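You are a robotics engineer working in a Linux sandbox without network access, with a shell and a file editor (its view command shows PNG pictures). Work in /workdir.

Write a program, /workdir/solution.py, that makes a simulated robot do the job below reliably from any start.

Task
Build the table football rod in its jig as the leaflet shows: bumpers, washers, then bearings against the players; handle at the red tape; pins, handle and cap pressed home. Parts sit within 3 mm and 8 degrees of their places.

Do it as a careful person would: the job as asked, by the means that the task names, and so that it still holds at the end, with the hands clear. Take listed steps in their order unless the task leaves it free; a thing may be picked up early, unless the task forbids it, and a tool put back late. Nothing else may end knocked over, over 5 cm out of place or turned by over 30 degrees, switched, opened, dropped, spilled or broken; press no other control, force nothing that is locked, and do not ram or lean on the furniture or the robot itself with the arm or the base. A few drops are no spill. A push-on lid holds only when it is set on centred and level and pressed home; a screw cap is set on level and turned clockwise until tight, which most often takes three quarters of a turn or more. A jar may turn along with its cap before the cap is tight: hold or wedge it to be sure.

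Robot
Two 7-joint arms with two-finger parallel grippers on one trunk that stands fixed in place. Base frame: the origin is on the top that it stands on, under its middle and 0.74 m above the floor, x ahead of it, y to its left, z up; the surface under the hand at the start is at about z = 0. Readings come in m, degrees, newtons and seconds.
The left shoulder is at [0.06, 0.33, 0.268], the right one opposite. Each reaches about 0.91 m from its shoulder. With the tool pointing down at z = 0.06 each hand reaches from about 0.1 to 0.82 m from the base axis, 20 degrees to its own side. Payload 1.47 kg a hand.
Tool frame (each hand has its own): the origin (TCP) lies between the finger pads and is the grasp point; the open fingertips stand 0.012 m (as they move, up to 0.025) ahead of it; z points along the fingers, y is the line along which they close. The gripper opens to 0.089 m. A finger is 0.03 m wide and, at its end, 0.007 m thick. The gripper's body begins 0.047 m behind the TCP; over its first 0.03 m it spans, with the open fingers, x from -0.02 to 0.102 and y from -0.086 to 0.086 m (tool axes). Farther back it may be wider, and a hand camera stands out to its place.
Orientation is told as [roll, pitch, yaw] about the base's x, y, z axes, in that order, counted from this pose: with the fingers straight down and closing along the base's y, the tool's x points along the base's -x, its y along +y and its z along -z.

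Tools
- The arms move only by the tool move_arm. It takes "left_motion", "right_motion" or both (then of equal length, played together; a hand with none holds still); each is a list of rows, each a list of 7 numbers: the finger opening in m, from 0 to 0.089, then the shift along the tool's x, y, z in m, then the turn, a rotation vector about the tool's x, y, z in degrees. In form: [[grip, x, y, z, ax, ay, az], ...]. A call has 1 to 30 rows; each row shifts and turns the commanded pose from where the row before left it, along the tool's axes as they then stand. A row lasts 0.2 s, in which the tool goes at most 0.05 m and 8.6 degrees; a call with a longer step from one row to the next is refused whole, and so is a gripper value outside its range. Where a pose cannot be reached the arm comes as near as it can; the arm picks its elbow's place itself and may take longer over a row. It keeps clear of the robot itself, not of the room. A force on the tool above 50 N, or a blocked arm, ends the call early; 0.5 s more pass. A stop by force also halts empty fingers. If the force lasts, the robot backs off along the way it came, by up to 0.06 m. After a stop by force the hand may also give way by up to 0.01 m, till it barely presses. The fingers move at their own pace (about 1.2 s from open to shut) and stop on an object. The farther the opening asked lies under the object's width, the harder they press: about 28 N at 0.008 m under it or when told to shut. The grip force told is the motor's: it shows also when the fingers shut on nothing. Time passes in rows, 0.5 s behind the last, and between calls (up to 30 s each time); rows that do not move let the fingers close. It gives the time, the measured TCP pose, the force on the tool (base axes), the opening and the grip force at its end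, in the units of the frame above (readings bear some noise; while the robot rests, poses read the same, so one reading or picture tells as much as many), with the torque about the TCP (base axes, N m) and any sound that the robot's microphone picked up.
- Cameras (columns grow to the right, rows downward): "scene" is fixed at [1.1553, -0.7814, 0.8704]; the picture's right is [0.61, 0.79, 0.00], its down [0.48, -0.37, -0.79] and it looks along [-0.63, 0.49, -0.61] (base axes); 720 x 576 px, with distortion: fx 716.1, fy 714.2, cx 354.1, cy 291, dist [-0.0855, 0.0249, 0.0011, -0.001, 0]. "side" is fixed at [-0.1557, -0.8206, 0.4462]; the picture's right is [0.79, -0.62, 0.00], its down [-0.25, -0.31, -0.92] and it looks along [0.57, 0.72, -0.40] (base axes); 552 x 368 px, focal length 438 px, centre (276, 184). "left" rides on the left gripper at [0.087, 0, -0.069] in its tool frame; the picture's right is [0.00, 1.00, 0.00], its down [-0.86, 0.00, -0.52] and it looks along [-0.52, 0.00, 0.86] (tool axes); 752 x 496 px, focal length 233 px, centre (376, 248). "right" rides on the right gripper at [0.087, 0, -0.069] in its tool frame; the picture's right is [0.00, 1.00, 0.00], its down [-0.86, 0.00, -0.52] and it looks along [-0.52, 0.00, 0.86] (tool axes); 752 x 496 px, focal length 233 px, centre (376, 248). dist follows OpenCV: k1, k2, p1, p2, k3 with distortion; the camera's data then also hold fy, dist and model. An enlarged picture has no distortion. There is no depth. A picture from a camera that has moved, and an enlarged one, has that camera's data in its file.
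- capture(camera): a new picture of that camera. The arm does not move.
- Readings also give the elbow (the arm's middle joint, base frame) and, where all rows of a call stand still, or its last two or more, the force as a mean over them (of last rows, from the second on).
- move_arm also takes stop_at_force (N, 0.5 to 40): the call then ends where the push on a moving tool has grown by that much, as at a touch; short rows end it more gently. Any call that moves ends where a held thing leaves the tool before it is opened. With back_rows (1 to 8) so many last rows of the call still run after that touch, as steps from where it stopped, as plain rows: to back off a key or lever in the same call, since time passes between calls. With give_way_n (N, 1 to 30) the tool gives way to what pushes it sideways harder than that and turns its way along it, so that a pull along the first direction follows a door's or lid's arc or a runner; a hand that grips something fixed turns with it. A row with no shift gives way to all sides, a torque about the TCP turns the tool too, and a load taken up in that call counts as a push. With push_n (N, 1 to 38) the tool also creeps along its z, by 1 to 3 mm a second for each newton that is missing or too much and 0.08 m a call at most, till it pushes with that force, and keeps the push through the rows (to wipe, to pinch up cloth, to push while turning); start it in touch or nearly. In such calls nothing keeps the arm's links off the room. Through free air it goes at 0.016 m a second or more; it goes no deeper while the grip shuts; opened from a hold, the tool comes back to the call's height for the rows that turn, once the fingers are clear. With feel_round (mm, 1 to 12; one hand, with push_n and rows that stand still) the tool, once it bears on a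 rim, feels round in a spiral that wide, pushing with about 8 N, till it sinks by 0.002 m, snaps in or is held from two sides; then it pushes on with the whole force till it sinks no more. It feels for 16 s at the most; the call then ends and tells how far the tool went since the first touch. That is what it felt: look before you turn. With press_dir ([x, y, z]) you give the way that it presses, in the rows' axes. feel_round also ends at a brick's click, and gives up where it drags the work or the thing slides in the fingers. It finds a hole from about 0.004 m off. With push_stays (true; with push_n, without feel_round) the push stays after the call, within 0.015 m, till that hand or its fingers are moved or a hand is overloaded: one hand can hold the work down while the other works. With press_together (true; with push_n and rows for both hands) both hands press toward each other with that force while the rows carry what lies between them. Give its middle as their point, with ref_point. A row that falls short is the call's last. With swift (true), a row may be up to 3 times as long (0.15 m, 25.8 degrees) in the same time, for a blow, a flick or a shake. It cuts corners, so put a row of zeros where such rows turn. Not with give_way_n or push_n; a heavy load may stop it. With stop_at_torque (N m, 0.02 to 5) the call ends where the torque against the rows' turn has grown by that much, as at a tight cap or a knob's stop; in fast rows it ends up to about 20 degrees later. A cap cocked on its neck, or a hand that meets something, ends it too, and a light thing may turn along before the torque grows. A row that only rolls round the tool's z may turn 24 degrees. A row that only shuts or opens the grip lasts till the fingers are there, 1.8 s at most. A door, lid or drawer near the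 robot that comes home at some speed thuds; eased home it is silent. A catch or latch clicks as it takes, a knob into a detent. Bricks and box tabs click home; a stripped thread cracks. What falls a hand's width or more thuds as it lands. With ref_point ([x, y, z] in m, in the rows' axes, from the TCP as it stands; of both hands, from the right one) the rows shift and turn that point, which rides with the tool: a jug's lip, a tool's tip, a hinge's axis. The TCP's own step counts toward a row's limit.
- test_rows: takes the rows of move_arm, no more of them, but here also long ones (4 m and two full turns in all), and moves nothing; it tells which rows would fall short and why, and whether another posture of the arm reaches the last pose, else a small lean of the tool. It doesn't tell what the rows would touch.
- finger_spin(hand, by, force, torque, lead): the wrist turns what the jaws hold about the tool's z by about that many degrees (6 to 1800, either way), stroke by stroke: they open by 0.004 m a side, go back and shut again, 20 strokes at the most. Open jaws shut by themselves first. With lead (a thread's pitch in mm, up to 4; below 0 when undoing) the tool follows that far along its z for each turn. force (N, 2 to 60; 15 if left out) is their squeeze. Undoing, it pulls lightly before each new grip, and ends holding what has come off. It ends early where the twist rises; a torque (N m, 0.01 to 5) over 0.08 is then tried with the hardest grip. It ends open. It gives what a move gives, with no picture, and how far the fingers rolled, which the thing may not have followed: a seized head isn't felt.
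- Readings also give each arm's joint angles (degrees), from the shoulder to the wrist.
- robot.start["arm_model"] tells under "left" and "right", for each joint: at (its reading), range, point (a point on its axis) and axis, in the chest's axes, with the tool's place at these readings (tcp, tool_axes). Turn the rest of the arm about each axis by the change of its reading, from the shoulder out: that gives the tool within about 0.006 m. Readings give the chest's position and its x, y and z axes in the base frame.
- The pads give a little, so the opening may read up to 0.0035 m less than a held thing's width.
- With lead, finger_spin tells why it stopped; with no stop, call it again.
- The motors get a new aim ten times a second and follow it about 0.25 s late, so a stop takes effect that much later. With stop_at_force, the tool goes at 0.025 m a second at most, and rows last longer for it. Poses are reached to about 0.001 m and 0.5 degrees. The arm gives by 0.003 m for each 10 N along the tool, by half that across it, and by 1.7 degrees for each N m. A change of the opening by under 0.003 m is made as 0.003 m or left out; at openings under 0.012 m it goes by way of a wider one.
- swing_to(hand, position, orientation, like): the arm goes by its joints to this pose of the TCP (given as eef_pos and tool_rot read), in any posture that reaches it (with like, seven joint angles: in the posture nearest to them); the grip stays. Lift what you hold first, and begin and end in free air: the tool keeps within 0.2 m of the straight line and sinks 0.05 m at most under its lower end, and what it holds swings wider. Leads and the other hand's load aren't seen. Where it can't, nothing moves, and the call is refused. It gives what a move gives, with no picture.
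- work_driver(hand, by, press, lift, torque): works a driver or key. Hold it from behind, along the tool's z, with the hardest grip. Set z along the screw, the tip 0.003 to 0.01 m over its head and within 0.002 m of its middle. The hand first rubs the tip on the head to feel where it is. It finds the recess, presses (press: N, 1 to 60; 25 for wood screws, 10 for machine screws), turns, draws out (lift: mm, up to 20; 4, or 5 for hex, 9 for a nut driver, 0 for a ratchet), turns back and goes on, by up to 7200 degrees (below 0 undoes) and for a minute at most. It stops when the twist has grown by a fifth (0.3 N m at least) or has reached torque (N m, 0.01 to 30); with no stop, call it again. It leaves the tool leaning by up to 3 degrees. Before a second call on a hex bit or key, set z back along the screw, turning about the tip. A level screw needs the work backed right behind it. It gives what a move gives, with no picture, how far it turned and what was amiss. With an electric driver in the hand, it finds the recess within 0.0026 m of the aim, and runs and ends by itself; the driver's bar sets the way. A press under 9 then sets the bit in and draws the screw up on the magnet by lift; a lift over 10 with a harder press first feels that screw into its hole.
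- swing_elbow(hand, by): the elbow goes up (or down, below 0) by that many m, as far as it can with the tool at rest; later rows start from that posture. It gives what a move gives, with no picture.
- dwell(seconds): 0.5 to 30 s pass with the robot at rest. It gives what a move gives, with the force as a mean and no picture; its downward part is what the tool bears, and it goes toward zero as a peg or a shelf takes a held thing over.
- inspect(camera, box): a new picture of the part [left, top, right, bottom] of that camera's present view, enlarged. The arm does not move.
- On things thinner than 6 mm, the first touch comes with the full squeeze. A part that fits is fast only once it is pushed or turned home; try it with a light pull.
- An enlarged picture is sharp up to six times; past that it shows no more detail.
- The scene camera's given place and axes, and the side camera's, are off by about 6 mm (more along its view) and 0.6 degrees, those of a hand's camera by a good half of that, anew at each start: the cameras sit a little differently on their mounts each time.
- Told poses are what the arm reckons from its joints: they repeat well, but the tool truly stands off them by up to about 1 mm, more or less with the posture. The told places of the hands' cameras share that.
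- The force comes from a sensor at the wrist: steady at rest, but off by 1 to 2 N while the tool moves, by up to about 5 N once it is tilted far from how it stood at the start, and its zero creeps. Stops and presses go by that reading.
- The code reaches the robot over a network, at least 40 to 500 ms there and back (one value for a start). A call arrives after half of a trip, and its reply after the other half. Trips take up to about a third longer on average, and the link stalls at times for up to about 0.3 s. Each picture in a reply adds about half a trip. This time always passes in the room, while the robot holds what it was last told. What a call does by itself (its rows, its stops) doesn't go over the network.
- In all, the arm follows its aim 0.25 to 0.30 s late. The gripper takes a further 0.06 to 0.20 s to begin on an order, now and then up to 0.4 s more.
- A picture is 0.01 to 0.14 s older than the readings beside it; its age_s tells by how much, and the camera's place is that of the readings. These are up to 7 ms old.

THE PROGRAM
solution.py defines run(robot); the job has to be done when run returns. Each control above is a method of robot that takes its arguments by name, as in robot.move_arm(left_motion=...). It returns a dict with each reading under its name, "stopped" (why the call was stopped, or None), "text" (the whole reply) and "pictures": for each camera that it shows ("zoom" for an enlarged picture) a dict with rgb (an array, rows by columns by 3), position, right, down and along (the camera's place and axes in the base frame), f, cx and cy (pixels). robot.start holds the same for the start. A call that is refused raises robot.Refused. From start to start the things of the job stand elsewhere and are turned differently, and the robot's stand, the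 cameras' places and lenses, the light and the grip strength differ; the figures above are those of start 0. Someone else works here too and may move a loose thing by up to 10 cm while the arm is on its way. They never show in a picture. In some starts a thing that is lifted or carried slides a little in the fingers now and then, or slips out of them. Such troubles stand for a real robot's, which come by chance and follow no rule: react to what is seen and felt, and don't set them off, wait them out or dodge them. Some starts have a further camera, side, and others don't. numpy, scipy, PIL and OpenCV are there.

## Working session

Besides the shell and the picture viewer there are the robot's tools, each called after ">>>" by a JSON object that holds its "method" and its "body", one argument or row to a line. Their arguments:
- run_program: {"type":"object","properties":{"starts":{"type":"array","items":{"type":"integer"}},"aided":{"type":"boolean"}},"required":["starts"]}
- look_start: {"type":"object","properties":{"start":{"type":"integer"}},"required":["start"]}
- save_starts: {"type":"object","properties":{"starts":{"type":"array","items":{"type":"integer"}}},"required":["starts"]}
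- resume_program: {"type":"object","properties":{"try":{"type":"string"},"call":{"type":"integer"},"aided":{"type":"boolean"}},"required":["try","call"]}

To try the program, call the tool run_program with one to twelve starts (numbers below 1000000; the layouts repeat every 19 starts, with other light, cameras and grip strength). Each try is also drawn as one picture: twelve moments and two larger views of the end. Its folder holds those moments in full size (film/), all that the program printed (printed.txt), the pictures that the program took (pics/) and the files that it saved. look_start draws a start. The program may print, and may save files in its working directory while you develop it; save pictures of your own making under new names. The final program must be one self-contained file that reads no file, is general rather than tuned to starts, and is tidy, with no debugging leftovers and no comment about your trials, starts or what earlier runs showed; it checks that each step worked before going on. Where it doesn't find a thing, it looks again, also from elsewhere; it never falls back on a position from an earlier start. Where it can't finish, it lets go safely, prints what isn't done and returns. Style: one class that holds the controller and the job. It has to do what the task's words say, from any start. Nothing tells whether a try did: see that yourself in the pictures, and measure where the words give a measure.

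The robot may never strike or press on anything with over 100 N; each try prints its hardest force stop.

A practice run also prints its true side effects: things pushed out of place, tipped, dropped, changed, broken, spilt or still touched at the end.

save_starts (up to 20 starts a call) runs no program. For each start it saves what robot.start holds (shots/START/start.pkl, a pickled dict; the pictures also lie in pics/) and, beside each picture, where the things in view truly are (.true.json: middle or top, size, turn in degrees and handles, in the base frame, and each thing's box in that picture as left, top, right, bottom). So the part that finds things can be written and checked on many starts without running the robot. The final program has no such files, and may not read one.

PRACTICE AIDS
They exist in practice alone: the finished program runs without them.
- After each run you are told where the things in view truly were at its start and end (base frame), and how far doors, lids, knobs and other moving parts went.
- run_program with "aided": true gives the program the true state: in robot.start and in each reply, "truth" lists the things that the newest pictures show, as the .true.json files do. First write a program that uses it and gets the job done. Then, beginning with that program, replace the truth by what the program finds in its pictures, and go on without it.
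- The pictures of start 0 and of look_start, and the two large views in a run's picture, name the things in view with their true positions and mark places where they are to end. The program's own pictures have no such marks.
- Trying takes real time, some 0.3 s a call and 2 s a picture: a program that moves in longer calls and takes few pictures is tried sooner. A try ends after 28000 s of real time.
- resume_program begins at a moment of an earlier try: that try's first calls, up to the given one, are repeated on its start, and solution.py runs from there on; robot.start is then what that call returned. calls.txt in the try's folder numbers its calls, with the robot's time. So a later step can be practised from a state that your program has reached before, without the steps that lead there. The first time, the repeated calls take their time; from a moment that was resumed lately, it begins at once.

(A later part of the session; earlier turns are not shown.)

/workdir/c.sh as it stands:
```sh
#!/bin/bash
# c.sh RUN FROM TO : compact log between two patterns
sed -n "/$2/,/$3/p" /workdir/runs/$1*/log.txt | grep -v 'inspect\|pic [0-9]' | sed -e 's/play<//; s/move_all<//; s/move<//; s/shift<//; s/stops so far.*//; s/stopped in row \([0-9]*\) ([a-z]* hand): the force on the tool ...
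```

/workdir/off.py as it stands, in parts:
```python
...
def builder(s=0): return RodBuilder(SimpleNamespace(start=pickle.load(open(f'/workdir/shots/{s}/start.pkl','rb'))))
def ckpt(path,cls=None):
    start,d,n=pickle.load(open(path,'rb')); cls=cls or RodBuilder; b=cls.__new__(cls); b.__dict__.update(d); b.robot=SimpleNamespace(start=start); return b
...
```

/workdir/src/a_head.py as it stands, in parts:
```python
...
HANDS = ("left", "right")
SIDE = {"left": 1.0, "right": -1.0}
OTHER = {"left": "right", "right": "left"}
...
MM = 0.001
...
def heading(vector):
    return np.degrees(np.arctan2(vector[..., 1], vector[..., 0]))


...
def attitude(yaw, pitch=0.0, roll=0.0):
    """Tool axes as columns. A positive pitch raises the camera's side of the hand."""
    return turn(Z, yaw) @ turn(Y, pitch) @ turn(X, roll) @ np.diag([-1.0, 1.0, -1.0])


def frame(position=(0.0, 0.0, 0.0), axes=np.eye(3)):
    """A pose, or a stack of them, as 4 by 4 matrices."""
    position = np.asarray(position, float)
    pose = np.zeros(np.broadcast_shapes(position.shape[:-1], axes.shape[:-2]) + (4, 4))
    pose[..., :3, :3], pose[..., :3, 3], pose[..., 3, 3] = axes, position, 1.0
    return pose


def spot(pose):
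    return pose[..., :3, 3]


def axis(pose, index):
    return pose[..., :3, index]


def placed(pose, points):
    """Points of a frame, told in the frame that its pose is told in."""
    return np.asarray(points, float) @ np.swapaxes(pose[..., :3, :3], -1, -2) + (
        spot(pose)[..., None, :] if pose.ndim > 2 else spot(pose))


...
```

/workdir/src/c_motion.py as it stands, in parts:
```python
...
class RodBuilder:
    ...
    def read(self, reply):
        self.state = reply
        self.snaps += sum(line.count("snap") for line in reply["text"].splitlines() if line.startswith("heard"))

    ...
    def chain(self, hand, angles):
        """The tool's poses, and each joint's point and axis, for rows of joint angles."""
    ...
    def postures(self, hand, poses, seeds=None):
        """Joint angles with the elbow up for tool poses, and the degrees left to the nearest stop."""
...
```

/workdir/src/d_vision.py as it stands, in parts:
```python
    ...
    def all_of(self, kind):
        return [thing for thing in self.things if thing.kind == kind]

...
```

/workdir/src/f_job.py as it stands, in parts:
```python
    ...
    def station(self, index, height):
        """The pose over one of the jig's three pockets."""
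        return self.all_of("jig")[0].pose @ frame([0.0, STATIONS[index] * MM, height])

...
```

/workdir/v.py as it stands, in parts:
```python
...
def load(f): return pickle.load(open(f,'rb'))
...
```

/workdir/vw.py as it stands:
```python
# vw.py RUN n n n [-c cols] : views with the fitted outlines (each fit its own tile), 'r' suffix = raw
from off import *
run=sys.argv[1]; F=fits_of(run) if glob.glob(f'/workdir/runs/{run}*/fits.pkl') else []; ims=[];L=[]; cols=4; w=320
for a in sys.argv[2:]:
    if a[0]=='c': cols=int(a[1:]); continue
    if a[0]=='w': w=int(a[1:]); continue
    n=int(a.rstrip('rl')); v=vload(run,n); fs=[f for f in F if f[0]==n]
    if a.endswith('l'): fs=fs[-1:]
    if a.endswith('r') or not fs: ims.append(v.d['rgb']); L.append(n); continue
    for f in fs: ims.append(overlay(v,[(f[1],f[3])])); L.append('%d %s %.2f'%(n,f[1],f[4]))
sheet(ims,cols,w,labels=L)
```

View /workdir/runs/052_start213/film.png

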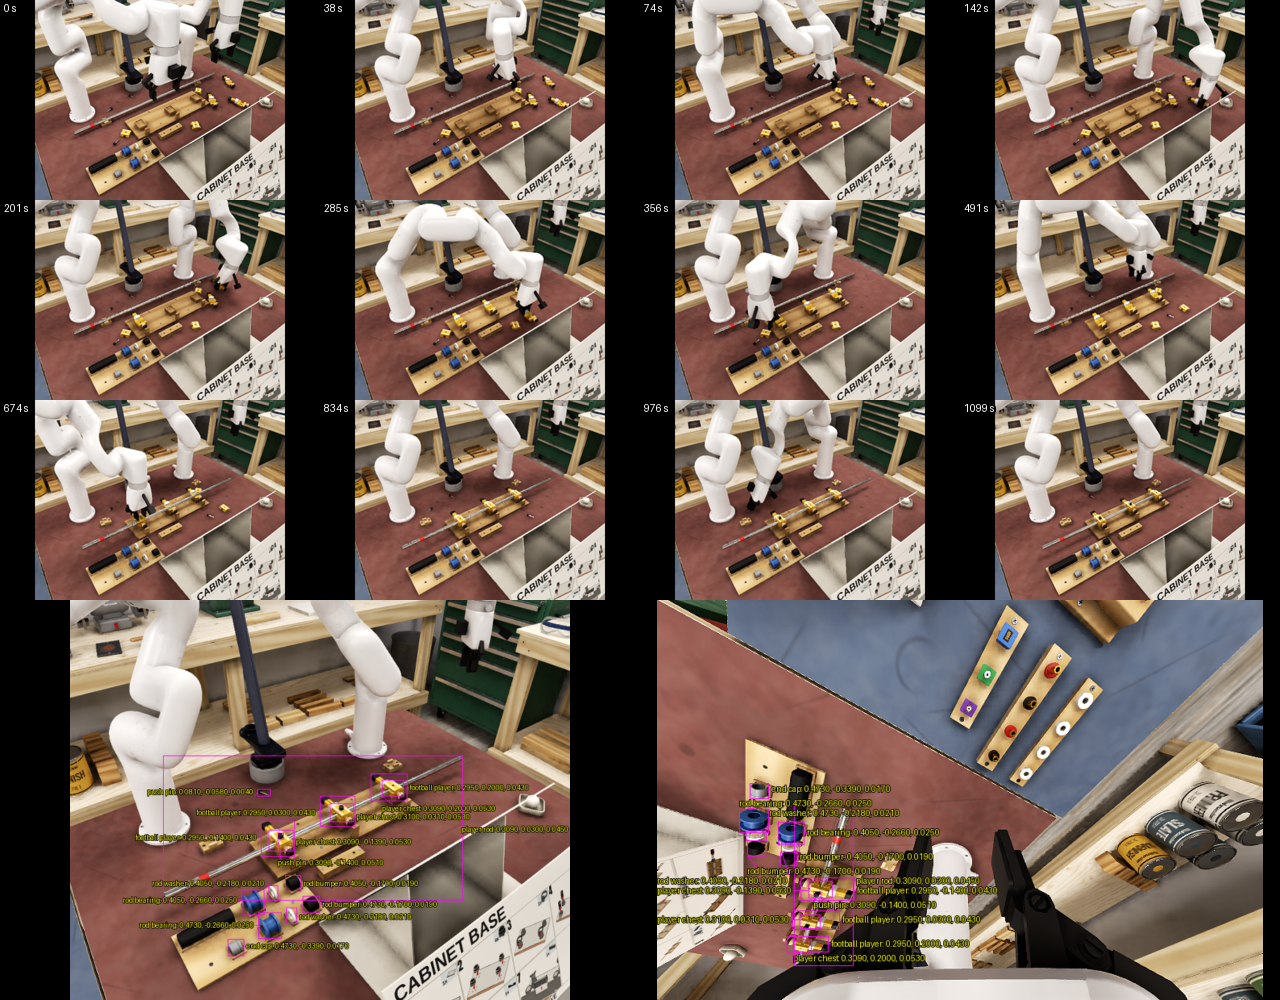

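```bash
cd /workdir && W=190 ./c.sh 052_start215 "CHECKPOINT ck_pin_1" "NOTHING" | grep -v "<settle" | head -42
```

```text
CHECKPOINT ck_pin_1 550
  PLAN pin 1 left direct 1.20 w12 dem0.00
  PLAN pin 2 right direct 0.86 w12 dem0.05
  PLAN pin 3 right via [153.  -7.   6.] 0.10 w8 dem0.52
551 set_grip<pick<fetch<set_pin  L p[309.6,150.0,130.0] r[0.1,-0.1,-0.1] F[0.4,0.3,0] w31.8/0   
552 swing<travel<pick<fetch<set_pin  L p[345.7,-65.6,144.5] r[0.8,-4.2,-15.5] F[0.3,0.3,0] w31.8/0 q[54,8,1,123,-5,47,-137]  
553 swing_to REFUSED it found no way there; nothing moved
554 swing<travel  L p[251.4,-272.0,81.8] r[0,-7.6,-29.4] F[0.4,0.1,-0.2] w31.8/0   left hand out of reach,approached as far as the arm can: row 7 (row 7: the arm would meet the other arm; sh
   fit pin v[63] m0.62 [245.7,-288.1,6.5] h-31.8 d [-0.5,-0.5,0] [0,0,-1.3]
   fit pin v[63] m0.70 [245.7,-288.1,6.5] h-31.6 d [-0.4,1.0,0] [0,0,-1.1]
556 settle<pick  L p[250.5,-272.8,79.7] r[0,-7.6,-29.4] F[0.2,0.1,-0.1] w31.8/0   left hand out of reach,approached as far as the arm can: row 1 (row 1: the arm would meet the other arm; sho
557 pick <6.0N> L p[250.0,-272.8,68.3] r[0,-7.6,-29.4] F[0.3,-0.1,0] w31.8/0   
558 settle<pick  L p[249.8,-272.9,68.6] r[0,-7.6,-29.4] F[0.4,0,0.0] w31.8/0   left hand out of reach,approached as far as the arm can: row 1 (row 1: the arm would meet the other arm; short 
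559 pick <5.0N> L p[251.0,-273.4,50.3] r[0,-7.6,-29.4] F[0.3,0.1,0] w31.8/0   
560 pick  L p[250.6,-273.0,100.2] r[0,-7.6,-29.4] F[0.4,0.4,-0.4] w31.8/0   
  PLAN pin 1 left direct 1.20 w12 dem0.00
  PLAN pin 2 right direct 0.86 w12 dem0.05
  PLAN pin 3 right via [153.  -7.   6.] 0.10 w8 dem0.52
561 set_grip<pick<fetch<set_pin  L p[250.1,-273.1,100.4] r[0,-7.6,-29.4] F[0.4,0.2,0] w31.8/0   
562 swing_to REFUSED it found no way there; nothing moved
563 swing<travel  L p[249.8,-274.7,98.5] r[0,-7.6,-29.9] F[0.3,0.1,0] w31.8/0   left hand out of reach,approached as far as the arm can: row 1 (row 1: the arm would meet the other arm; short
   fit pin v[64] m0.71 [245.5,-288.3,6.5] h-31.7 d [0,-0.3,0] [0,0,-0.1]
   fit pin v[64] m0.71 [245.5,-288.3,6.5] h-31.8 d [-1.5,-0.3,0] [0,0,-0.1]
565 settle<pick  L p[249.6,-274.5,97.3] r[0,-7.6,-29.9] F[0.4,0,0.1] w31.8/0   left hand out of reach,approached as far as the arm can: row 1 (row 1: the arm would meet the other arm; short 
566 pick <6.0N> L p[249.5,-274.4,85.9] r[0,-7.6,-29.9] F[0.4,0.2,0.1] w31.8/0   
567 settle<pick  L p[249.4,-274.3,85.9] r[0,-7.6,-29.9] F[0.3,0,0.1] w31.8/0   left hand out of reach,approached as far as the arm can: row 1 (row 1: the arm would meet the other arm; short 
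568 pick <5.0N> L p[249.7,-274.0,67.7] r[0,-7.6,-29.9] F[0.4,0.2,0] w31.8/0   
569 pick  L p[249.4,-274.0,117.9] r[0,-7.6,-29.9] F[0.2,0.4,-0.1] w31.8/0   
  PLAN pin 1 left direct 1.20 w12 dem0.00
  PLAN pin 2 right direct 0.86 w12 dem0.05
  PLAN pin 3 right via [153.  -7.   6.] 0.10 w8 dem0.52
570 set_grip<pick<fetch<set_pin  L p[249.9,-274.3,118.4] r[0,-7.6,-29.9] F[0.1,-0.1,0] w31.8/0   
571 swing_to REFUSED it found no way there; nothing moved
572 swing<travel  L p[248.0,-277.5,108.1] r[-0.1,-7.9,-30.4] F[0.3,0.2,0] w31.8/0   left hand out of reach,approached as far as the arm can: row 1 (row 1: the arm would meet the other arm; s
   fit pin v[65] m0.71 [245.6,-288.1,6.5] h-31.8 d [0,0.3,0] [0,0,0]
   fit pin v[65] m0.71 [245.6,-288.1,6.5] h-31.8 d [-1.5,0.3,0] [0,0,0]
574 settle<pick  L p[248.2,-277.2,108.0] r[-0.1,-7.9,-30.4] F[0.4,0.1,-0.1] w31.8/0   left hand out of reach,approached as far as the arm can: row 1 (row 1: the arm would meet the other arm;
575 pick <6.0N> L p[247.8,-277.7,96.0] r[-0.1,-7.9,-30.4] F[0.3,0.1,0] w31.8/0   
576 settle<pick  L p[247.9,-277.2,94.8] r[-0.1,-7.9,-30.4] F[0.4,0.2,0.2] w31.8/0   left hand out of reach,approached as far as the arm can: row 1 (row 1: the arm would meet the other arm; s
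577 pick <5.0N> L p[247.8,-278.0,86.7] r[-0.1,-7.9,-30.4] F[0.3,0,-0.1] w31.8/0   
578 pick  L p[248.0,-277.9,124.3] r[-0.1,-7.9,-30.4] F[0.1,0.1,-0.2] w31.8/0   left hand out of reach,approached as far as the arm can: row 2 (row 2: the arm would meet the other arm; short 
  PLAN pin 1 left direct 1.20 w12 dem0.00
```

```bash
cd /workdir && W=170 ./c.sh 052_start211 "CHECKPOINT ck_pin_3" "NOTHING" | grep -v "<settle\|<travel\|travel<" | head -70
```

```text
CHECKPOINT ck_pin_3 576
  PLAN pin 1 left via [133. -13.   6.] 0.39 w12 dem0.28
581 set_grip<pick<fetch<set_pin  L p[180.3,599.7,270.3] r[-0.1,0,-120.2] F[-0.3,-0.1,-0.4] w31.6/0   
586 swing_to REFUSED it found no way there; nothing moved
   fit pin v[60] m0.63 [239.4,-344.1,6.5] h-139.8 d [-0.2,-0.7,0] [0,0,-1.4]
   fit pin v[60] m0.58 [239.4,-344.1,6.5] h-140.6 d [-0.2,0.8,0] [0,0,-2.3]
590 settle<pick  L p[235.8,-351.5,57.9] r[-0.2,0,-114.5] F[-0.4,-0.1,-0.1] w31.6/0   
591 pick <6.0N> L p[236.4,-351.4,45.5] r[-0.1,0,-114.5] F[-0.4,0,-0.3] w31.6/0   
592 settle<pick  L p[236.1,-351.5,45.8] r[-0.1,-0.1,-114.6] F[-0.3,0,-0.4] w31.6/0   
593 pick <5.0N> L p[236.1,-351.8,44.5] r[-0.2,0,-114.6] F[-0.5,-0.1,-0.5] w31.6/0   left hand out of reach,approached as far as the arm can: row 2 (row 2: the arm would m
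594 pick  L p[236.1,-351.5,94.7] r[-0.2,-0.1,-114.6] F[-0.4,0,-0.4] w31.6/0   
  PLAN pin 1 left via [133. -13.   6.] 0.40 w12 dem0.28
595 set_grip<pick<fetch<set_pin  L p[235.8,-351.6,94.8] r[-0.1,0,-114.6] F[-0.5,-0.2,-0.4] w31.6/0   
596 swing_to REFUSED it found no way there; nothing moved
   fit pin v[61] m0.59 [239.6,-344.2,6.5] h-141.0 d [-0.1,0.1,0] [0,0,-1.2]
   fit pin v[61] m0.59 [239.6,-344.2,6.5] h-141.0 d [-0.1,0.1,0] [0,0,-1.2]
599 settle<pick  L p[235.4,-351.4,57.9] r[0,-0.2,-116.1] F[-0.5,0,-0.4] w31.6/0   
600 settle  L p[237.1,-351.7,57.7] r[0,-0.3,-116.0] F[-0.5,-0.1,-0.3] w31.6/0   
601 settle  L p[235.4,-351.4,57.7] r[0,-0.3,-116.1] F[-0.6,0.2,-0.3] w31.6/0   
602 settle  L p[236.1,-350.6,57.7] r[0,-0.3,-116.1] F[-0.5,0.1,-0.5] w31.6/0   
603 settle  L p[235.6,-351.4,58.0] r[0,-0.3,-116.1] F[-0.4,0,-0.3] w31.6/0   
604 settle  L p[235.9,-351.3,57.7] r[0,-0.3,-116.1] F[-0.2,-0.2,-0.4] w31.6/0   
605 pick <6.0N> L p[236.5,-350.9,45.2] r[0,-0.2,-116.1] F[-0.2,-0.4,-0.2] w31.6/0   
606 settle<pick  L p[236.5,-351.0,45.3] r[0,-0.3,-116.1] F[-0.1,-0.1,-0.3] w31.6/0   
607 settle  L p[236.4,-351.2,46.5] r[0,-0.3,-116.1] F[-0.2,0,-0.3] w31.6/0   
608 settle  L p[236.1,-351.8,45.1] r[0,-0.2,-116.0] F[-0.4,-0.1,-0.6] w31.6/0   
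609 settle  L p[235.9,-351.8,45.3] r[0,-0.3,-116.1] F[-0.4,-0.2,-0.5] w31.6/0   
610 settle  L p[236.2,-350.9,45.9] r[0,-0.3,-116.1] F[-0.5,-0.2,-0.4] w31.6/0   
611 settle  L p[236.2,-350.8,46.0] r[0,-0.3,-116.1] F[-0.3,-0.4,-0.7] w31.6/0   
612 settle  L p[236.1,-351.3,46.0] r[0,-0.3,-116.1] F[-0.4,0,-0.4] w31.6/0   
613 pick <5.0N> L p[235.9,-351.3,45.8] r[0,-0.3,-116.1] F[-0.3,0.1,-0.2] w31.6/0   left hand out of reach,approached as far as the arm can: row 2 (row 2: the arm would me
614 pick  L p[235.6,-351.0,95.0] r[0,-0.3,-116.1] F[-0.4,0,-0.7] w31.6/0   
  PLAN pin 1 left via [133. -13.   6.] 0.35 w12 dem0.28
615 set_grip<pick<fetch<set_pin  L p[235.3,-351.1,95.2] r[0,-0.3,-116.1] F[-0.4,0,-0.5] w31.6/0   
616 swing_to REFUSED it found no way there; nothing moved
   fit pin v[62] m0.59 [239.3,-344.0,6.5] h-141.3 d [0.1,-0.3,0] [0,0,-0.4]
   fit pin v[62] m0.59 [239.3,-344.0,6.5] h-141.3 d [0.1,-0.3,0] [0,0,-0.4]
619 settle<pick  L p[235.7,-350.5,57.2] r[0.1,0.2,-116.4] F[-0.2,0,-0.4] w31.6/0   
620 settle  L p[235.8,-350.5,57.2] r[0.1,0.1,-116.4] F[-0.2,0.1,-0.3] w31.6/0   
621 settle  L p[235.8,-350.5,57.3] r[0.1,0.1,-116.4] F[-0.2,0,-0.5] w31.6/0   
622 settle  L p[235.5,-351.4,58.2] r[0.1,0.1,-116.4] F[-0.1,0,-0.5] w31.6/0   
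623 settle  L p[235.5,-351.2,57.3] r[0.1,0.1,-116.4] F[-0.4,0,-0.5] w31.6/0   
624 pick <6.0N> L p[235.9,-350.8,45.3] r[0.1,0.1,-116.4] F[-0.3,-0.1,-0.6] w31.6/0   
625 settle<pick  L p[235.8,-350.8,45.2] r[0.1,0.1,-116.4] F[-0.3,0,-0.3] w31.6/0   
626 pick <5.0N> L p[236.7,-350.4,27.2] r[0.1,0.1,-116.4] F[0.1,-0.2,-0.4] w31.6/0   
627 settle<pick  L p[236.6,-350.5,27.3] r[0.1,0.1,-116.4] F[-0.1,-0.2,-0.2] w31.6/0   
628 settle  L p[234.8,-350.6,27.2] r[0.1,0.1,-116.4] F[-0.4,0.1,-0.5] w31.6/0   
629 settle  L p[236.3,-351.2,27.3] r[0.1,0.1,-116.4] F[-0.3,0,-0.5] w31.6/0   
630 settle  L p[236.2,-351.2,27.3] r[0.1,0.1,-116.4] F[-0.4,0,-0.5] w31.6/0   
631 settle  L p[236.2,-351.2,27.3] r[0.1,0.1,-116.4] F[-0.4,0,-0.5] w31.6/0   
632 settle  L p[236.2,-351.2,27.3] r[0.1,0.1,-116.4] F[-0.4,-0.2,-0.6] w31.6/0   
633 settle  L p[236.2,-351.2,27.3] r[0.1,0.1,-116.4] F[-0.4,0,-0.5] w31.6/0   
634 set_grip<pick<fetch<set_pin  L p[233.2,-350.5,28.9] r[-0.1,0.1,-116.5] F[-3.8,1.3,0.9] w11.5/21   
635 pick  L p[233.2,-350.5,28.9] r[-0.1,0.1,-116.5] F[-3.7,1.5,1.1] w11.5/21   left hand out of reach,approached as far as the arm can: row 1 (row 1: the arm would meet t
636 pick  L p[233.2,-350.5,28.9] r[-0.1,0.1,-116.5] F[-3.7,1.4,1.1] w11.5/21   left hand out of reach,approached as far as the arm can: row 1 (row 1: the arm would meet t
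637 swing_to REFUSED it found no way there; nothing moved
   fit pin v[63] m0.18 [237.4,-342.6,6.2] h-141.5 d [0.4,0.1,0.4] [0,0,0]
   fit pin v[63] m0.27 [237.4,-342.5,6.7] h-145.6 d [0.2,0,0.6] [0,1.1,0]
  INHAND pin ok [ 0.4  0.  -0.2] 25.1
640 settle<bring  L p[227.3,-343.0,30.7] r[-0.1,-2.6,-127.1] F[-0.4,-4.0,-2.3] w11.5/21  STOP stopped in row 3 (left hand): the force on the tool passed its limit at 54 N
641 feel_down <2.0N> L p[227.5,-343.1,29.9] r[-0.1,-2.5,-127.1] F[-0.4,-0.9,-0.2] w11.5/21  STOP r4
   above 0.8
642 set_grip<release<put_down<fetch  L p[227.5,-343.1,29.8] r[-0.1,-2.5,-127.1] F[-0.2,0,-0.2] w23.6/0   
643 release  L p[227.3,-343.1,45.0] r[0,-2.5,-127.1] F[-0.1,0,-0.7] w23.6/0   
644 release  L p[227.3,-342.8,79.9] r[-0.1,-2.5,-127.1] F[-0.3,0.1,-0.7] w23.6/0   
  PLAN pin 1 left direct 1.05 w12 dem0.05
645 set_grip<pick<fetch<set_pin  L p[227.1,-343.1,80.3] r[-0.1,-2.5,-127.1] F[-0.4,0,-0.5] w31.6/0   
646 swing_to REFUSED it found no way there; nothing moved
   fit pin v[64] m0.00 [132.8,-12.6,6.5] h60.0 d [0,0,0.0] [0,0,0.0]
   fit pin v[64] m0.00 [132.8,-12.6,6.5] h60.0 d [0,0,0.0] [0,0,0.0]
```

```bash
cd /workdir && ls shots | tr '\n' ' '; ls shots/4 shots/4/pics; python3 - <<'EOF'
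import json,glob
for s in (4,2,6,14):
    seen={}
    for f in sorted(glob.glob(f'/workdir/shots/{s}/**/*.true.json',recursive=True)):
        t=json.load(open(f)); 
        if isinstance(t,dict): t=t.get('things',t)
        for x in t:
            seen[(x['name'],tuple(round(v*1000) for v in x.get('centre',x.get('middle',[0,0,0]))))]=1
    print(s,[(k[0][-6:],k[1][:2]) for k in seen if k[0] in('push pin','player chest','football player')])
EOF
```

```text
0 1 10 100 101 102 103 104 105 106 107 108 109 11 110 111 112 113 114 115 116 117 118 12 13 14 15 16 17 18 2 3 4 5 6 7 8 9 shots/4:
pics
start.pkl

shots/4/pics:
000_left.json
000_left.png
000_left.true.json
000_right.json
000_right.png
000_right.true.json
000_scene.json
000_scene.png
000_scene.true.json
000_side.json
000_side.png
000_side.true.json
4 [('player', (363, 270)), (' chest', (447, 73)), ('player', (459, 374)), (' chest', (253, 273)), ('player', (294, 487)), (' chest', (304, -214)), ('sh pin', (81, -58)), ('sh pin', (323, -271))]
2 [('player', (381, 153)), (' chest', (592, 162)), ('player', (367, 235)), (' chest', (408, -3)), ('player', (528, 382)), (' chest', (450, -238)), ('sh pin', (233, -396)), ('sh pin', (229, -353))]
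6 [('player', (454, 263)), (' chest', (252, 312)), ('player', (430, 324)), (' chest', (295, 222)), ('player', (306, 421)), (' chest', (439, 184)), ('sh pin', (387, -101)), ('sh pin', (290, -337))]
14 [('player', (408, 83)), (' chest', (270, 126)), ('player', (444, 195)), (' chest', (460, -299)), ('player', (278, 213)), (' chest', (521, 107)), ('sh pin', (229, 54)), ('sh pin', (140, -440))]
```

```bash
cd /workdir && cat runs/*/log.txt | grep -o "row [0-9]*: [a-zA-Z' ]*" | sed 's/row [0-9]*: //' | sort | uniq -c; grep -c "REFUSED" runs/05*/log.txt; grep -h "REFUSED" runs/*/log.txt | cut -d' ' -f2- | sort | uniq -c; grep -n "would meet" runs/0[0-4]*/log.txt runs/05[01]*/log.txt runs/052_start2{04,13}/log.txt | cut -c1-260 | awk -F: '!s[$1]++' | head; python3 - <<'EOF'
exec(open('/workdir/off.py').read())
b=builder(0)
for h in HANDS: print(h,b.shoulder[h],np.array(b.arms[h]['range']).tolist())
for h in HANDS:
    pose=frame(b.shoulder[h]*[1,1,0]+[0.12,SIDE[h]*0.27,0.27],attitude(180+SIDE[h]*60)); q=b.postures(h,pose[None])[0]; print(q.round()); print(b.chain(h,q)[1].round(3))
EOF
```

```text
      7 joint 
     75 the arm would meet the other arm
runs/050_start201/log.txt:1
runs/050_start202/log.txt:3
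runs/050_start204/log.txt:1
runs/050_start213/log.txt:0
runs/051_start204/log.txt:0
runs/052_start204/log.txt:1
runs/052_start211/log.txt:9
runs/052_start213/log.txt:1
runs/052_start215/log.txt:10
     32 swing_to REFUSED it found no way there; nothing moved
runs/020_start0/log.txt:226:154 240s play<move<swing<travel<visit  L p[192.2, -188.8, 123.3] r[-0.3, -2.9, 90.5] F[-0.1, 0.3, -0.4] w52.1/0   left hand out of reach, approached as far as the arm can: row 11 (row 11: the arm would meet the other arm; short by 0
runs/022_start0/log.txt:294:650 961s play<move<swing<travel<visit  L p[251.3, -197.5, 182.5] r[0.9, 11.8, 37.8] F[-0.6, 0.0, 0.3] w40.1/0   left hand out of reach, approached as far as the arm can: row 10 (row 10: the arm would meet the other arm; short by 0.0
runs/036_start0/log.txt:76:1029 1498s play<move<swing<travel<carry  R p[209.7, 189.2, 125.6] r[-1.3, 15.8, -70.7] F[-0.3, 0.6, 0.4] w22.3/22   right hand out of reach, approached as far as the arm can: row 6 (row 6: the arm would meet the other arm; short by 0
runs/050_start201/log.txt:282:187 309s play<move_all<move<swing<travel  L p[190.9, -188.7, 122.8] r[-0.1, -3.2, 90.5] F[-0.3, 0.4, -0.2] w52.0/0   left hand out of reach, approached as far as the arm can: row 11 (row 11: the arm would meet the other arm; short
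runs/050_start202/log.txt:287:197 314s play<move_all<move<swing<travel  L p[191.5, -190.2, 122.6] r[-0.1, -3.4, 90.6] F[0.2, 0.2, 0.0] w52.0/0   left hand out of reach, approached as far as the arm can: row 11 (row 11: the arm would meet the other arm; short b
runs/050_start204/log.txt:336:233 309s play<move_all<move<swing<travel  L p[203.8, -252.5, 111.1] r[0.0, 12.0, 92.7] F[-0.7, 0.6, -0.4] w52.0/0   left hand out of reach, approached as far as the arm can: row 12 (row 12: the arm would meet the other arm; short 
runs/052_start204/log.txt:315:216 302s play<move_all<move<swing<travel  L p[202.9, -251.4, 110.6] r[-0.1, 11.8, 92.3] F[-0.4, 0.5, -0.8] w0.0/17   left hand out of reach, approached as far as the arm can: row 12 (row 12: the arm would meet the other arm; short
runs/052_start213/log.txt:402:278 469s play<move_all<move<swing<travel  L p[193.5, -243.9, 105.6] r[-0.5, 11.4, 88.4] F[-0.2, 0.6, 0.2] w23.7/0   left hand out of reach, approached as far as the arm can: row 13 (row 13: the arm would meet the other arm; short 
left [0.0602 0.3302 0.2681] [[-175.0, 175.0], [-116.0, 118.0], [-175.0, 175.0], [-3.0, 181.0], [-175.0, 175.0], [-95.0, 178.0], [-175.0, 175.0]]
right [ 0.0602 -0.3298  0.2681] [[-175.0, 175.0], [-116.0, 118.0], [-175.0, 175.0], [-3.0, 181.0], [-175.0, 175.0], [-95.0, 178.0], [-175.0, 175.0]]
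[[-66. -36.   0. 142.   0.  74.  -6.]]
[[[ 0.06   0.33   0.268]
  [ 0.06   0.33   0.268]
  [-0.01   0.172  0.504]
  [ 0.007  0.21   0.535]
  [ 0.149  0.531  0.517]
  [ 0.149  0.531  0.517]
  [ 0.18   0.6    0.42 ]]]
[[-66. -36.   0. 142.  -0.  74.  -6.]]
[[[ 0.06  -0.33   0.268]
  [ 0.06  -0.33   0.268]
  [-0.01  -0.171  0.504]
  [ 0.007 -0.21   0.535]
  [ 0.149 -0.53   0.517]
  [ 0.149 -0.53   0.517]
  [ 0.18  -0.6    0.42 ]]]
```

```bash
cd /workdir && cat > /tmp/x.py <<'EOF'
exec(open('/workdir/off.py').read())
b=builder(0)
def segs(h,q):
    tool,P,S=b.chain(h,q); P=P[0]; t=tool[0]
    return dict(col=(P[0]*[1,1,0],P[0]),up=(P[1],P[2]),el=(P[2],P[3]),fore=(P[3],P[5]),wr=(P[5],P[6]),fl=(placed(t,Z*-.24),placed(t,Z*-.1)),hand=(placed(t,Z*-.1),placed(t,Z*0)),cam=(placed(t,[.04,0,-.075]),placed(t,[.087,0,-.075])))
def d(a,c):
    A=np.linspace(*a,30); C=np.linspace(*c,30); return np.linalg.norm(A[:,None]-C,axis=2).min()
for h,p,r in (('left',(192,-189,123),(-.3,-2.9,90.5)),('right',(210,189,126),(-1.3,15.8,-70.7)),('left',(203,-252,111),(0,12,92.7)),('left',(193.5,-244,105.6),(-.5,11.4,88.4)),('left',(251,-272,82),(0,-7.6,-29.4)),('left',(248,-277.5,108),(0,-7.9,-30.4)),('left',(236,-351.5,45),(0,0,-114.6)),('left',(233,-350.5,29),(0,0,-116.5))):
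    o=OTHER[h]; pose=frame(b.shoulder[o]*[1,1,0]+[0.12,SIDE[o]*0.27,0.27],attitude(180+SIDE[o]*60)); so=segs(o,b.postures(o,pose[None])[0])
    q=b.postures(h,frame(np.array(p)*MM,attitude(r[2],r[1],r[0]))[None])[0]; sm=segs(h,q)
    D=sorted((round(d(a,c)*1e3),k,l) for k,a in sm.items() for l,c in so.items())
    print(h,p,q.round().astype(int)[0],D[:5])
EOF
python3 /tmp/x.py; grep -h "would meet" runs/052_start215/log.txt | head -1 | cut -c150-; grep -B3 "would meet" runs/052_start213/log.txt | cut -c1-200 | head -8
```

```text
left (192, -189, 123) [ 76  21   0 107  -1  55 -13] [(141, 'cam', 'col'), (160, 'cam', 'up'), (172, 'fl', 'up'), (182, 'wr', 'up'), (187, 'fl', 'col')]
right (210, 189, 126) [ 71  14   0 121  19  35 -53] [(154, 'cam', 'col'), (160, 'cam', 'up'), (206, 'hand', 'col'), (231, 'fl', 'col'), (235, 'fl', 'up')]
left (203, -252, 111) [ 76  25   0 108   4  36 -15] [(146, 'cam', 'col'), (160, 'cam', 'up'), (163, 'hand', 'col'), (173, 'fl', 'col'), (178, 'fl', 'up')]
left (193.5, -244, 105.6) [ 76  24   0 110   4  35 -19] [(132, 'cam', 'col'), (150, 'cam', 'up'), (159, 'hand', 'col'), (170, 'fl', 'col'), (175, 'fl', 'up')]
left (251, -272, 82) [  74   36    0   92   -7   46 -131] [(150, 'cam', 'col'), (181, 'fl', 'up'), (182, 'fl', 'col'), (186, 'wr', 'col'), (189, 'wr', 'up')]
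left (248, -277.5, 108) [  74   35    0   90   -7   50 -132] [(146, 'cam', 'col'), (175, 'cam', 'up'), (179, 'fl', 'up'), (180, 'fl', 'col'), (181, 'wr', 'col')]
left (236, -351.5, 45) [ 76  62   0  52   0  66 141] [(165, 'wr', 'col'), (165, 'wr', 'up'), (167, 'fore', 'col'), (167, 'fore', 'up'), (177, 'fl', 'col')]
left (233, -350.5, 29) [ 76  63   0  53   0  64 139] [(162, 'wr', 'col'), (162, 'wr', 'up'), (163, 'fore', 'col'), (163, 'fore', 'up'), (174, 'fl', 'col')]
 as far as the arm can: row 9 (row 9: the arm would meet the other arm; short by 0.009 m and 7.0 degrees)
STEP room for the rod True snaps 0
CHECKPOINT ck_rod 276
277 swing_to REFUSED it found no way there; nothing moved
278 469s play<move_all<move<swing<travel  L p[193.5, -243.9, 105.6] r[-0.5, 11.4, 88.4] F[-0.2, 0.6, 0.2] w23.7/0   left hand out of reach, approached as far as the arm can: row 13 (row 13: the arm wo
```

```bash
cd /workdir && W=150 ./c.sh 052_start215 "CHECKPOINT ck_chest_1" "CHECKPOINT ck_chest_2" | grep -v "settle\|travel\|PLAN" | tail -32; echo; W=150 ./c.sh 052_start215 "CHECKPOINT ck_rod" "CHECKPOINT ck_chest_1" | grep -E "fit (player)|STEP|<3.0N>"; grep "fit markings" runs/052_start215/log.txt | awk 'NR%9==1' | cut -c1-140
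```

```text
CHECKPOINT ck_chest_1 423
424 set_grip<pick<fetch<fit_chest  L p[310.4,-236.8,145.6] r[0.1,-3.0,-90.2] F[0.4,0.5,0.1] w50.0/0   
   fit chest v[54] m0.88 [440.1,184.3,0] h-2.0 d [-0.6,0.4,0] [0,0.0,-0.4]
   fit chest v[54] m0.88 [440.1,184.3,0] h-2.0 d [-0.6,0.4,0] [0,0.0,-0.4]
430 pick <6.0N> L p[440.4,184.0,52.2] r[0.3,0,178.0] F[0.4,0.4,0.1] w50.0/0   
432 pick <5.0N> L p[440.3,184.2,34.2] r[0.3,0,178.0] F[0.3,0.3,0] w50.0/0   
434 set_grip<pick<fetch<fit_chest  L p[440.4,184.1,34.3] r[0.3,0.1,178.0] F[0.3,0.3,0.1] w30.0/25   
435 pick  L p[440.1,184.2,45.7] r[0.3,0.1,178.0] F[0.3,0.2,0.1] w30.0/25   
436 pick  L p[439.9,184.2,83.7] r[-0.1,0,178.0] F[0.1,0,0.0] w30.0/25   
   fit chest v[55] m0.84 [309.2,-189.6,95.5] h-0.1 d [0,-0.7,-0.3] [-0.1,0,0]
   fit chest v[55] m0.84 [309.3,-189.6,95.6] h-0.1 d [0.1,-0.7,-0.4] [-0.1,0.1,0]
  INHAND chest ok [ 0.  -0.7 -0.3] 0.1
445 feel_down <3.0N> L p[311.2,-191.5,85.6] r[-0.2,0.1,179.9] F[-0.2,0.3,0.5] w30.0/25  STOP r9
   above 0.6
450 feel_down <3.0N> L p[312.5,-191.9,86.1] r[-0.2,0.1,179.9] F[0.1,0.4,0.7] w30.0/24  STOP r9
   above 1.1
458 feel_down <3.0N> L p[309.2,-192.3,89.2] r[-0.3,0.1,179.9] F[0.5,0.6,0.9] w30.0/25  STOP r6
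   above 4.2
459 set_grip<release<fit_chest  L p[309.2,-192.3,89.1] r[-0.3,0.1,179.9] F[0.4,0.4,0.1] w40.0/0   
460 release  L p[309.4,-192.1,104.7] r[-0.2,0.1,179.9] F[0.3,0.3,0] w40.0/0   
461 release  L p[309.2,-191.9,140.1] r[-0.2,0.1,179.9] F[0.4,0.4,-0.1] w40.0/0   
   fit chest v[56] m0.51 [310.1,-190.8,45.7] h-0.3 d [0.8,-0.4,0.2] [0,0.3,-0.1]
   fit chest v[56] m0.50 [308.1,-190.8,45.8] h-0.2 d [0.3,-0.5,0.3] [-0.1,0.3,0]
STEP chest 1 True snaps 0
CHECKPOINT ck_chest_2 462

350 shift_both<lay_rod <3.0N> L p[317.1,205.7,63.4] r[-19.9,0,-90.1] F[0.5,0.5,0.1] w15.5/25 R p[316.2,-124.2,63.6] r[19.7,0,89.8] F[0.5,-0.1,-3.4] w1
   fit player v[48] m0.69 [310.3,150.0,30.0] h-0.2 d [-1.0,0,0] [0,-0.1,0]
   fit player v[48] m0.69 [310.3,150.0,30.0] h-0.2 d [0.5,0,0] [0,-0.1,0]
   fit player v[49] m0.70 [309.8,-19.3,29.9] h-0.3 d [0,-0.5,0] [0,-0.1,-0.3]
   fit player v[49] m0.70 [309.8,-19.3,29.9] h-0.3 d [0,-0.5,0] [0,-0.1,-0.3]
   fit player v[50] m0.69 [309.6,-190.4,30.0] h-0.1 d [-0.6,-0.3,0] [0,-0.1,-0.1]
   fit player v[50] m0.69 [309.6,-190.4,30.0] h-0.1 d [-0.6,-0.3,0] [0,-0.1,-0.1]
STEP rod False snaps 0
409 shift_both<lay_rod <3.0N> L p[310.3,99.3,64.4] r[0.3,0.2,-90.1] F[-0.4,1.6,-0.5] w15.2/24 R p[316.0,-260.1,62.0] r[20.1,0.1,89.8] F[-0.2,-0.4,0] w
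   fit player v[51] m0.71 [310.4,149.8,30.0] h-0.3 d [0.1,-0.3,0] [0,-0.1,0]
   fit player v[51] m0.71 [310.4,149.8,30.0] h-0.3 d [0.1,-0.3,0] [0,-0.1,0]
   fit player v[52] m0.69 [309.9,-19.2,29.9] h-0.3 d [0.1,0.1,0] [0,-0.1,-0.1]
   fit player v[52] m0.69 [309.9,-19.2,29.9] h-0.3 d [0.1,0.1,0] [0,-0.1,-0.1]
   fit player v[53] m0.70 [309.4,-190.4,29.9] h-0.1 d [-0.2,-0.1,0] [0,0,0]
   fit player v[53] m0.70 [309.4,-190.4,29.9] h-0.1 d [-0.2,-0.1,0] [0,0,0]
STEP rod True snaps 0
   fit markings v[45, 46, 47] m0.81 [188.9, -20.4, 22.0] h89.9 d [-1.7, 0.1, -0.0] [-1.2, 0.0, 0.1]
   fit markings v[48, 49, 50] m0.69 [309.9, -18.4, 45.5] h89.9 d [1.2, 0.0, 0.0] [-2.5, -0.0, -0.0]
   fit markings v[51, 52, 53] m0.67 [309.9, -20.4, 45.5] h89.8 d [-0.5, 0.0, 0.0] [-1.5, 0.0, -0.0]
```

```bash
cd /workdir && for r in 052_start215 052_start213 052_start211 052_start204 050_start201 050_start202; do echo $r; grep -E "feel_down<fit_chest|above|STEP chest" runs/$r/log.txt | grep -A1 -E "fit_chest" | grep -v "^--" | sed 's/.*} //; s/ r\[.*STOP.*/ S/; s/ r\[.*//' | tr '\n' ' ' | sed 's/  */ /g'; echo; done; python3 vw.py 052_start215 56r 55r 50r 53r c2 w600
```

```text
052_start215

052_start213

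052_start211

052_start204

050_start201

050_start202
```

View /workdir/pics/m0.png

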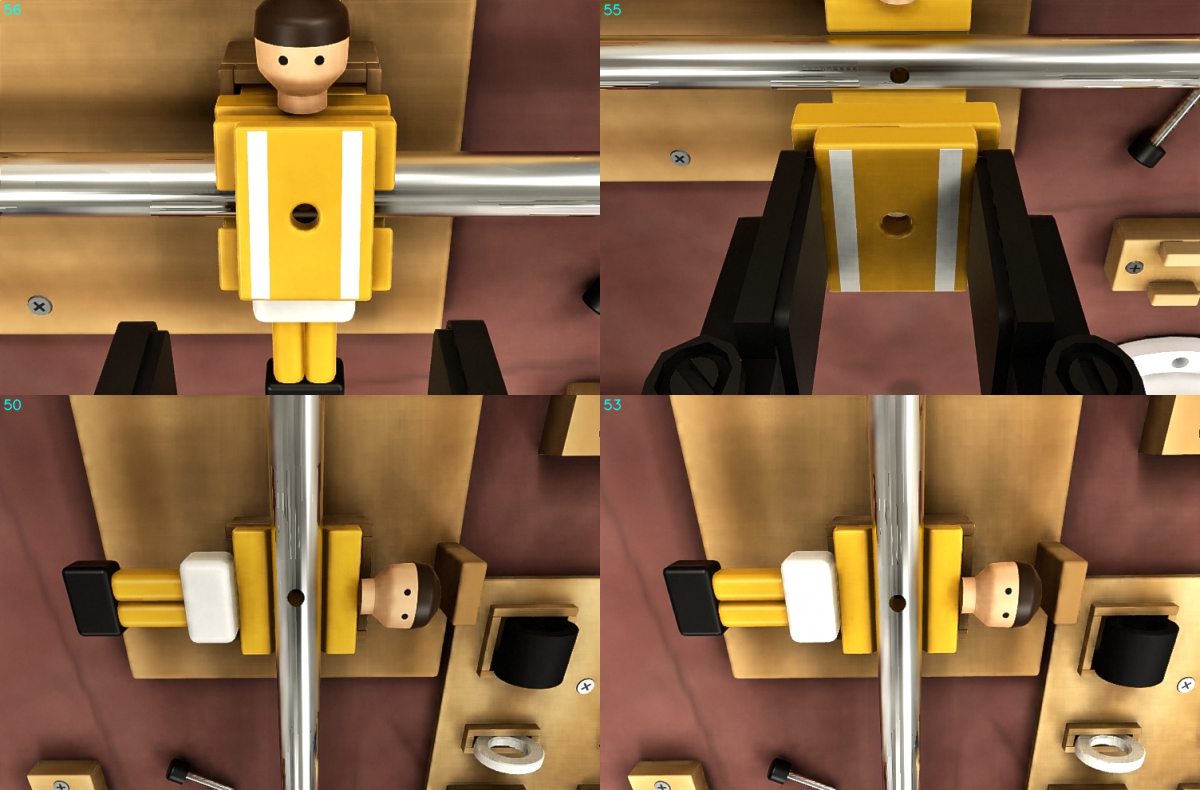

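```bash
cd /workdir && for r in 052_start215 052_start213 052_start211 052_start204 050_start201 050_start202 050_start204; do echo -n "$r "; sed -n '/ck_chest_1/,/ck_pin_1/p' runs/$r/log.txt | grep -E "feel_down|above|STEP chest" | sed 's/.*feel_down.*STOP.*/S/; s/.*feel_down.*//; s/above//; s/STEP chest . True.*/|/' | tr '\n' ' ' | sed 's/  */ /g'; echo; done; W=170 ./c.sh 052_start215 "CHECKPOINT ck_chest_2" "CHECKPOINT ck_chest_3" | tail -16
```

```text
052_start215 S 0.6 S 1.1 S 4.2 | S -0.2 S 0.5 | S 0.8 S 1.8 -2.2 S 0.8 | 
052_start213 S 0.4 S 0.9 S 3.7 | -2.7 S 0.2 | S 0.3 S 1.0 -2.5 S -0.1 | 
052_start211 S 0.4 S 1.3 -2.2 S 0.5 | S 0.6 S 0.9 S 4.0 | S 0.4 S 0.9 S 1.4 S 4.4 | 
052_start204  -2.0 S 1.4 | S 0.4 S 0.8 S 1.3 S 3.9 | S 0.5 S 0.8 S 1.6 -1.3 S 0.8 | 
050_start201 S -0.1 S 0.1 | S 0.9 S 1.5 -3.0 S 0.6 | S 0.4 S 0.2 S 1.2 -1.5 S 0.4 | 
050_start202 S 1.1 S 1.6 -2.2 S 3.3 | S 0.4 S 1.0 -1.6 S 0.4 | S 1.0 S 1.9 -1.6 S 0.8 | 
050_start204 S 0.6 S 1.2 -2.2 S 0.5 | S 0.6 S 1.3 S 1.5 -2.0 S 1.0 | S 0.6 STEP chest 3 LOST S 0.6 S 1.3 -2.9 S 0.8 | 
493 settle  R p[311.9,-19.2,93.3] r[0,-0.4,-0.6] F[0.2,-0.3,-0.5] w30.0/24   
494 settle  R p[310.4,-18.8,93.4] r[0,-0.4,-0.6] F[0.5,-0.1,-0.7] w30.0/24   
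495 settle  R p[312.0,-19.2,93.3] r[0,-0.4,-0.7] F[0.3,0.1,-0.3] w30.0/24   
496 settle  R p[311.0,-19.8,94.5] r[0,-0.4,-0.6] F[0.1,0.3,-0.5] w30.0/24   
497 feel_down <3.0N> R p[311.3,-19.2,84.8] r[0,-0.4,-0.6] F[0.3,-0.1,-0.7] w30.0/24  STOP r9
   above -0.2
498 fit_chest  R p[310.5,-19.9,84.8] r[0,-0.4,-0.7] F[0.2,0.3,-0.4] w30.0/24   
499 feel_down <3.0N> R p[310.2,-19.3,80.0] r[0,-0.4,-0.6] F[0.3,0,0.5] w30.0/24  STOP r6
   above 0.5
500 set_grip<release<fit_chest  R p[310.2,-19.4,79.9] r[0,-0.4,-0.7] F[0.2,-0.1,-0.2] w40.0/0   
501 release  R p[310.3,-19.2,94.7] r[0.1,-0.4,-0.6] F[0.5,-0.3,-0.3] w40.0/0   
502 release  R p[310.1,-19.3,130.2] r[0.1,-0.4,-0.6] F[0.3,0,-0.5] w40.0/0   
   fit chest v[59] m0.82 [310.3,-19.9,45.7] h-0.6 d [0.4,0.4,0.2] [0.3,0,-0.5]
   fit chest v[59] m0.82 [310.3,-19.9,45.7] h-0.6 d [0.4,0.4,0.2] [0.3,0,-0.5]
STEP chest 2 True snaps 0
CHECKPOINT ck_chest_3 503
```

```bash
cd /workdir && for r in 052_start215 052_start213 052_start211 052_start204 050_start201 050_start202 050_start204; do echo -n "$r "; sed -n '/ck_player_1/,/ck_room_for/p' runs/$r/log.txt | grep -E "feel_round|above|STEP player" | sed 's/.*feel_round.*p\[\([^]]*\)\].*/FR(\1)/; s/above//; s/STEP player . True.*/|/' | tr '\n' ' ' | sed 's/  */ /g'; echo; done; W=220 ./c.sh 052_start215 "CHECKPOINT ck_player_3" "STEP player 3" | tail -22 | head -40
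```

```text
052_start215  0.5 | 4.4 FR(309.3, -19.1, 57.8) | 5.1 FR(313.0, 150.7, 61.5) STEP player 3 False snaps 0 9.5 STEP player 3 LOST 0.7 | 
052_start213  0.4 | 0.2 | -0.1 0.0 | 
052_start211  0.1 | -0.0 | -0.1 | 
052_start204  0.8 | 0.0 | -0.3 | 
050_start201  -0.2 | 0.4 | 0.4 | 
050_start202  0.1 | 5.0 FR(309.4, -69.7, 57.7) | 0.0 | 
050_start204  0.8 | 0.4 | 0.1 | 
151 settle  L p[319.9,423.2,28.0] r[0,0.0,-175.5] F[0,0.0,0.3] w59.9/0   
152 settle  L p[319.8,423.3,27.9] r[0,0.0,-175.5] F[0,0.2,0.4] w59.9/0   
153 settle  L p[321.5,423.0,26.9] r[0,0.0,-175.5] F[-0.1,0.1,0.3] w59.9/0   
154 set_grip<pick<fetch<fit_player  L p[321.5,423.0,27.0] r[0,0.0,-175.5] F[0,0.1,0.5] w40.0/24   
155 pick  L p[321.4,422.8,39.2] r[0,0.0,-175.5] F[-0.2,0,0.0] w40.0/25   
156 pick  L p[320.6,422.8,77.1] r[0,0.0,-175.5] F[-0.2,0.4,-0.2] w40.0/25   
157 swing<travel<carry<fit_player  L p[350.9,288.6,92.3] r[0.1,0.1,-177.9] F[-0.1,0,0.1] w40.0/24 q[8,-21,0,163,0,38,10]  
158 swing<travel<carry<fit_player  L p[312.9,149.7,106.9] r[0.1,-0.2,-180.0] F[0.1,0,0.1] w40.0/24 q[34,-19,1,158,1,41,35]  
159 travel<carry<fit_player  L p[313.1,150.2,106.9] r[0,-0.2,-180.0] F[0,0.0,0.1] w40.0/25   
   fit player v[28] m0.76 [311.6,150.7,80.3] h-0.0 d [-0.4,-0.3,-0.4] [-0.1,0.2,0]
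   fit player v[28] m0.76 [311.8,150.7,80.5] h-0.0 d [-0.2,-0.3,0.9] [-0.1,0.3,0]
  INHAND player ok [-0.4 -0.3 -0.4] 0.2
161 settle<bring  L p[312.8,149.9,65.9] r[0,-0.2,-180.0] F[0,-0.1,-0.2] w40.0/25   
162 feel_down <3.0N> L p[313.4,149.6,61.7] r[0.1,-0.2,-180.0] F[0.2,-0.1,0.7] w40.0/25  STOP r5
   above 5.1
163 fit_player {'push_n': 6.0,'feel_round': 4.0} L p[313.0,150.7,61.5] r[0.6,0.4,179.9] F[-0.3,0.1,1.3] w40.0/24  STOP stopped in row 2 (left hand): it sank and bears again,or is held from two sides; the commanded pose i
164 set_grip<release<fit_player  L p[313.2,150.7,61.4] r[0.7,0.4,179.9] F[0,0.2,0.3] w52.2/0   
165 release  L p[313.2,150.8,75.8] r[0.7,0.5,179.9] F[0,-0.1,0.1] w52.2/0   
166 release  L p[313.4,150.5,111.8] r[0.7,0.6,179.9] F[0,-0.2,0.4] w52.2/0   
   fit player v[29] m0.17 [311.9,151.0,30.0] h-0.6 d [0.7,0.9,0] [-0.1,0,-0.4]
   fit player v[29] m0.24 [306.7,151.4,30.0] h0.1 d [0,-0.3,0] [-0.1,0,0.3]
STEP player 3 False snaps 0
```

```bash
cd /workdir && cat > /tmp/x.py <<'EOF'
exec(open('/workdir/off.py').read())
for r in sorted(glob.glob('runs/05[02]_start*')):
    b=ckpt(r+'/end.pkl'); s=int(r.split('start')[1])%19; c=-.07+{4:.1,6:.05,2:-.05,5:-.05,10:-.05,18:-.05,14:-.1}.get(s,0)
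    j=b.all_of('jig')[0].pose
    P=sorted([spot(t.pose) for t in b.all_of('player') if t.fitted],key=lambda p:p[1])
    print(r[5:],'jig',((spot(j)-[.31,c,0])*1e3).round(1)[:2],'h%.2f'%heading(axis(j,0)),'bias',*[(b.bias[h]*1e3).round(1) for h in HANDS],'players-st',[((p-spot(b.station(i,.03)))*1e3).round(1)[:2].tolist() for i,p in enumerate(P)])
EOF
python3 /tmp/x.py
```

```text
050_start201 jig [ 0.3 -0.1] h0.05 bias [-0.  -0.1  0.7] [0.  0.1 0.7] players-st [[-0.5, -0.4], [0.1, 0.7], [0.6, 0.1]]
050_start202 jig [ 0.4 -0.9] h-0.09 bias [ 0.2 -0.2  0.5] [-0.2  0.2  0.3] players-st [[-0.2, -0.1], [-0.8, 0.6], [-0.8, -0.1]]
050_start204 jig [-0.1  0. ] h0.02 bias [-0.2 -0.2  0.2] [0.2 0.2 0.7] players-st [[-1.4, -0.4], [-0.8, -0.3], [-0.6, -0.1]]
050_start213 jig [-0.2 -0.4] h-0.01 bias [ 0.3 -0.1  0.5] [-0.3  0.1  0.8] players-st [[-0.1, -0.3], [-0.6, 1.0]]
052_start204 jig [-0.2  0.1] h-0.01 bias [-0.2 -0.3  0.3] [0.2 0.3 0.9] players-st [[-1.1, -0.9], [-0.2, -0.6], [0.2, 0.4]]
052_start211 jig [-0.5  0.2] h0.06 bias [-0.1  0.2  0.4] [ 0.1 -0.2  0.4] players-st [[0.1, -0.2], [-0.1, 0.1], [-0.3, 0.5]]
052_start213 jig [-0.2 -0.3] h0.05 bias [ 0.3 -0.   0.3] [-0.3  0.   0.8] players-st [[-1.4, -0.3], [-1.0, -0.0], [-0.8, 0.1]]
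052_start215 jig [0.7 0.1] h-0.18 bias [ 0.  -0.3  0.6] [-0.   0.3  0.2] players-st [[-0.7, -0.6], [-0.8, 0.6], [-0.8, -0.3]]
```

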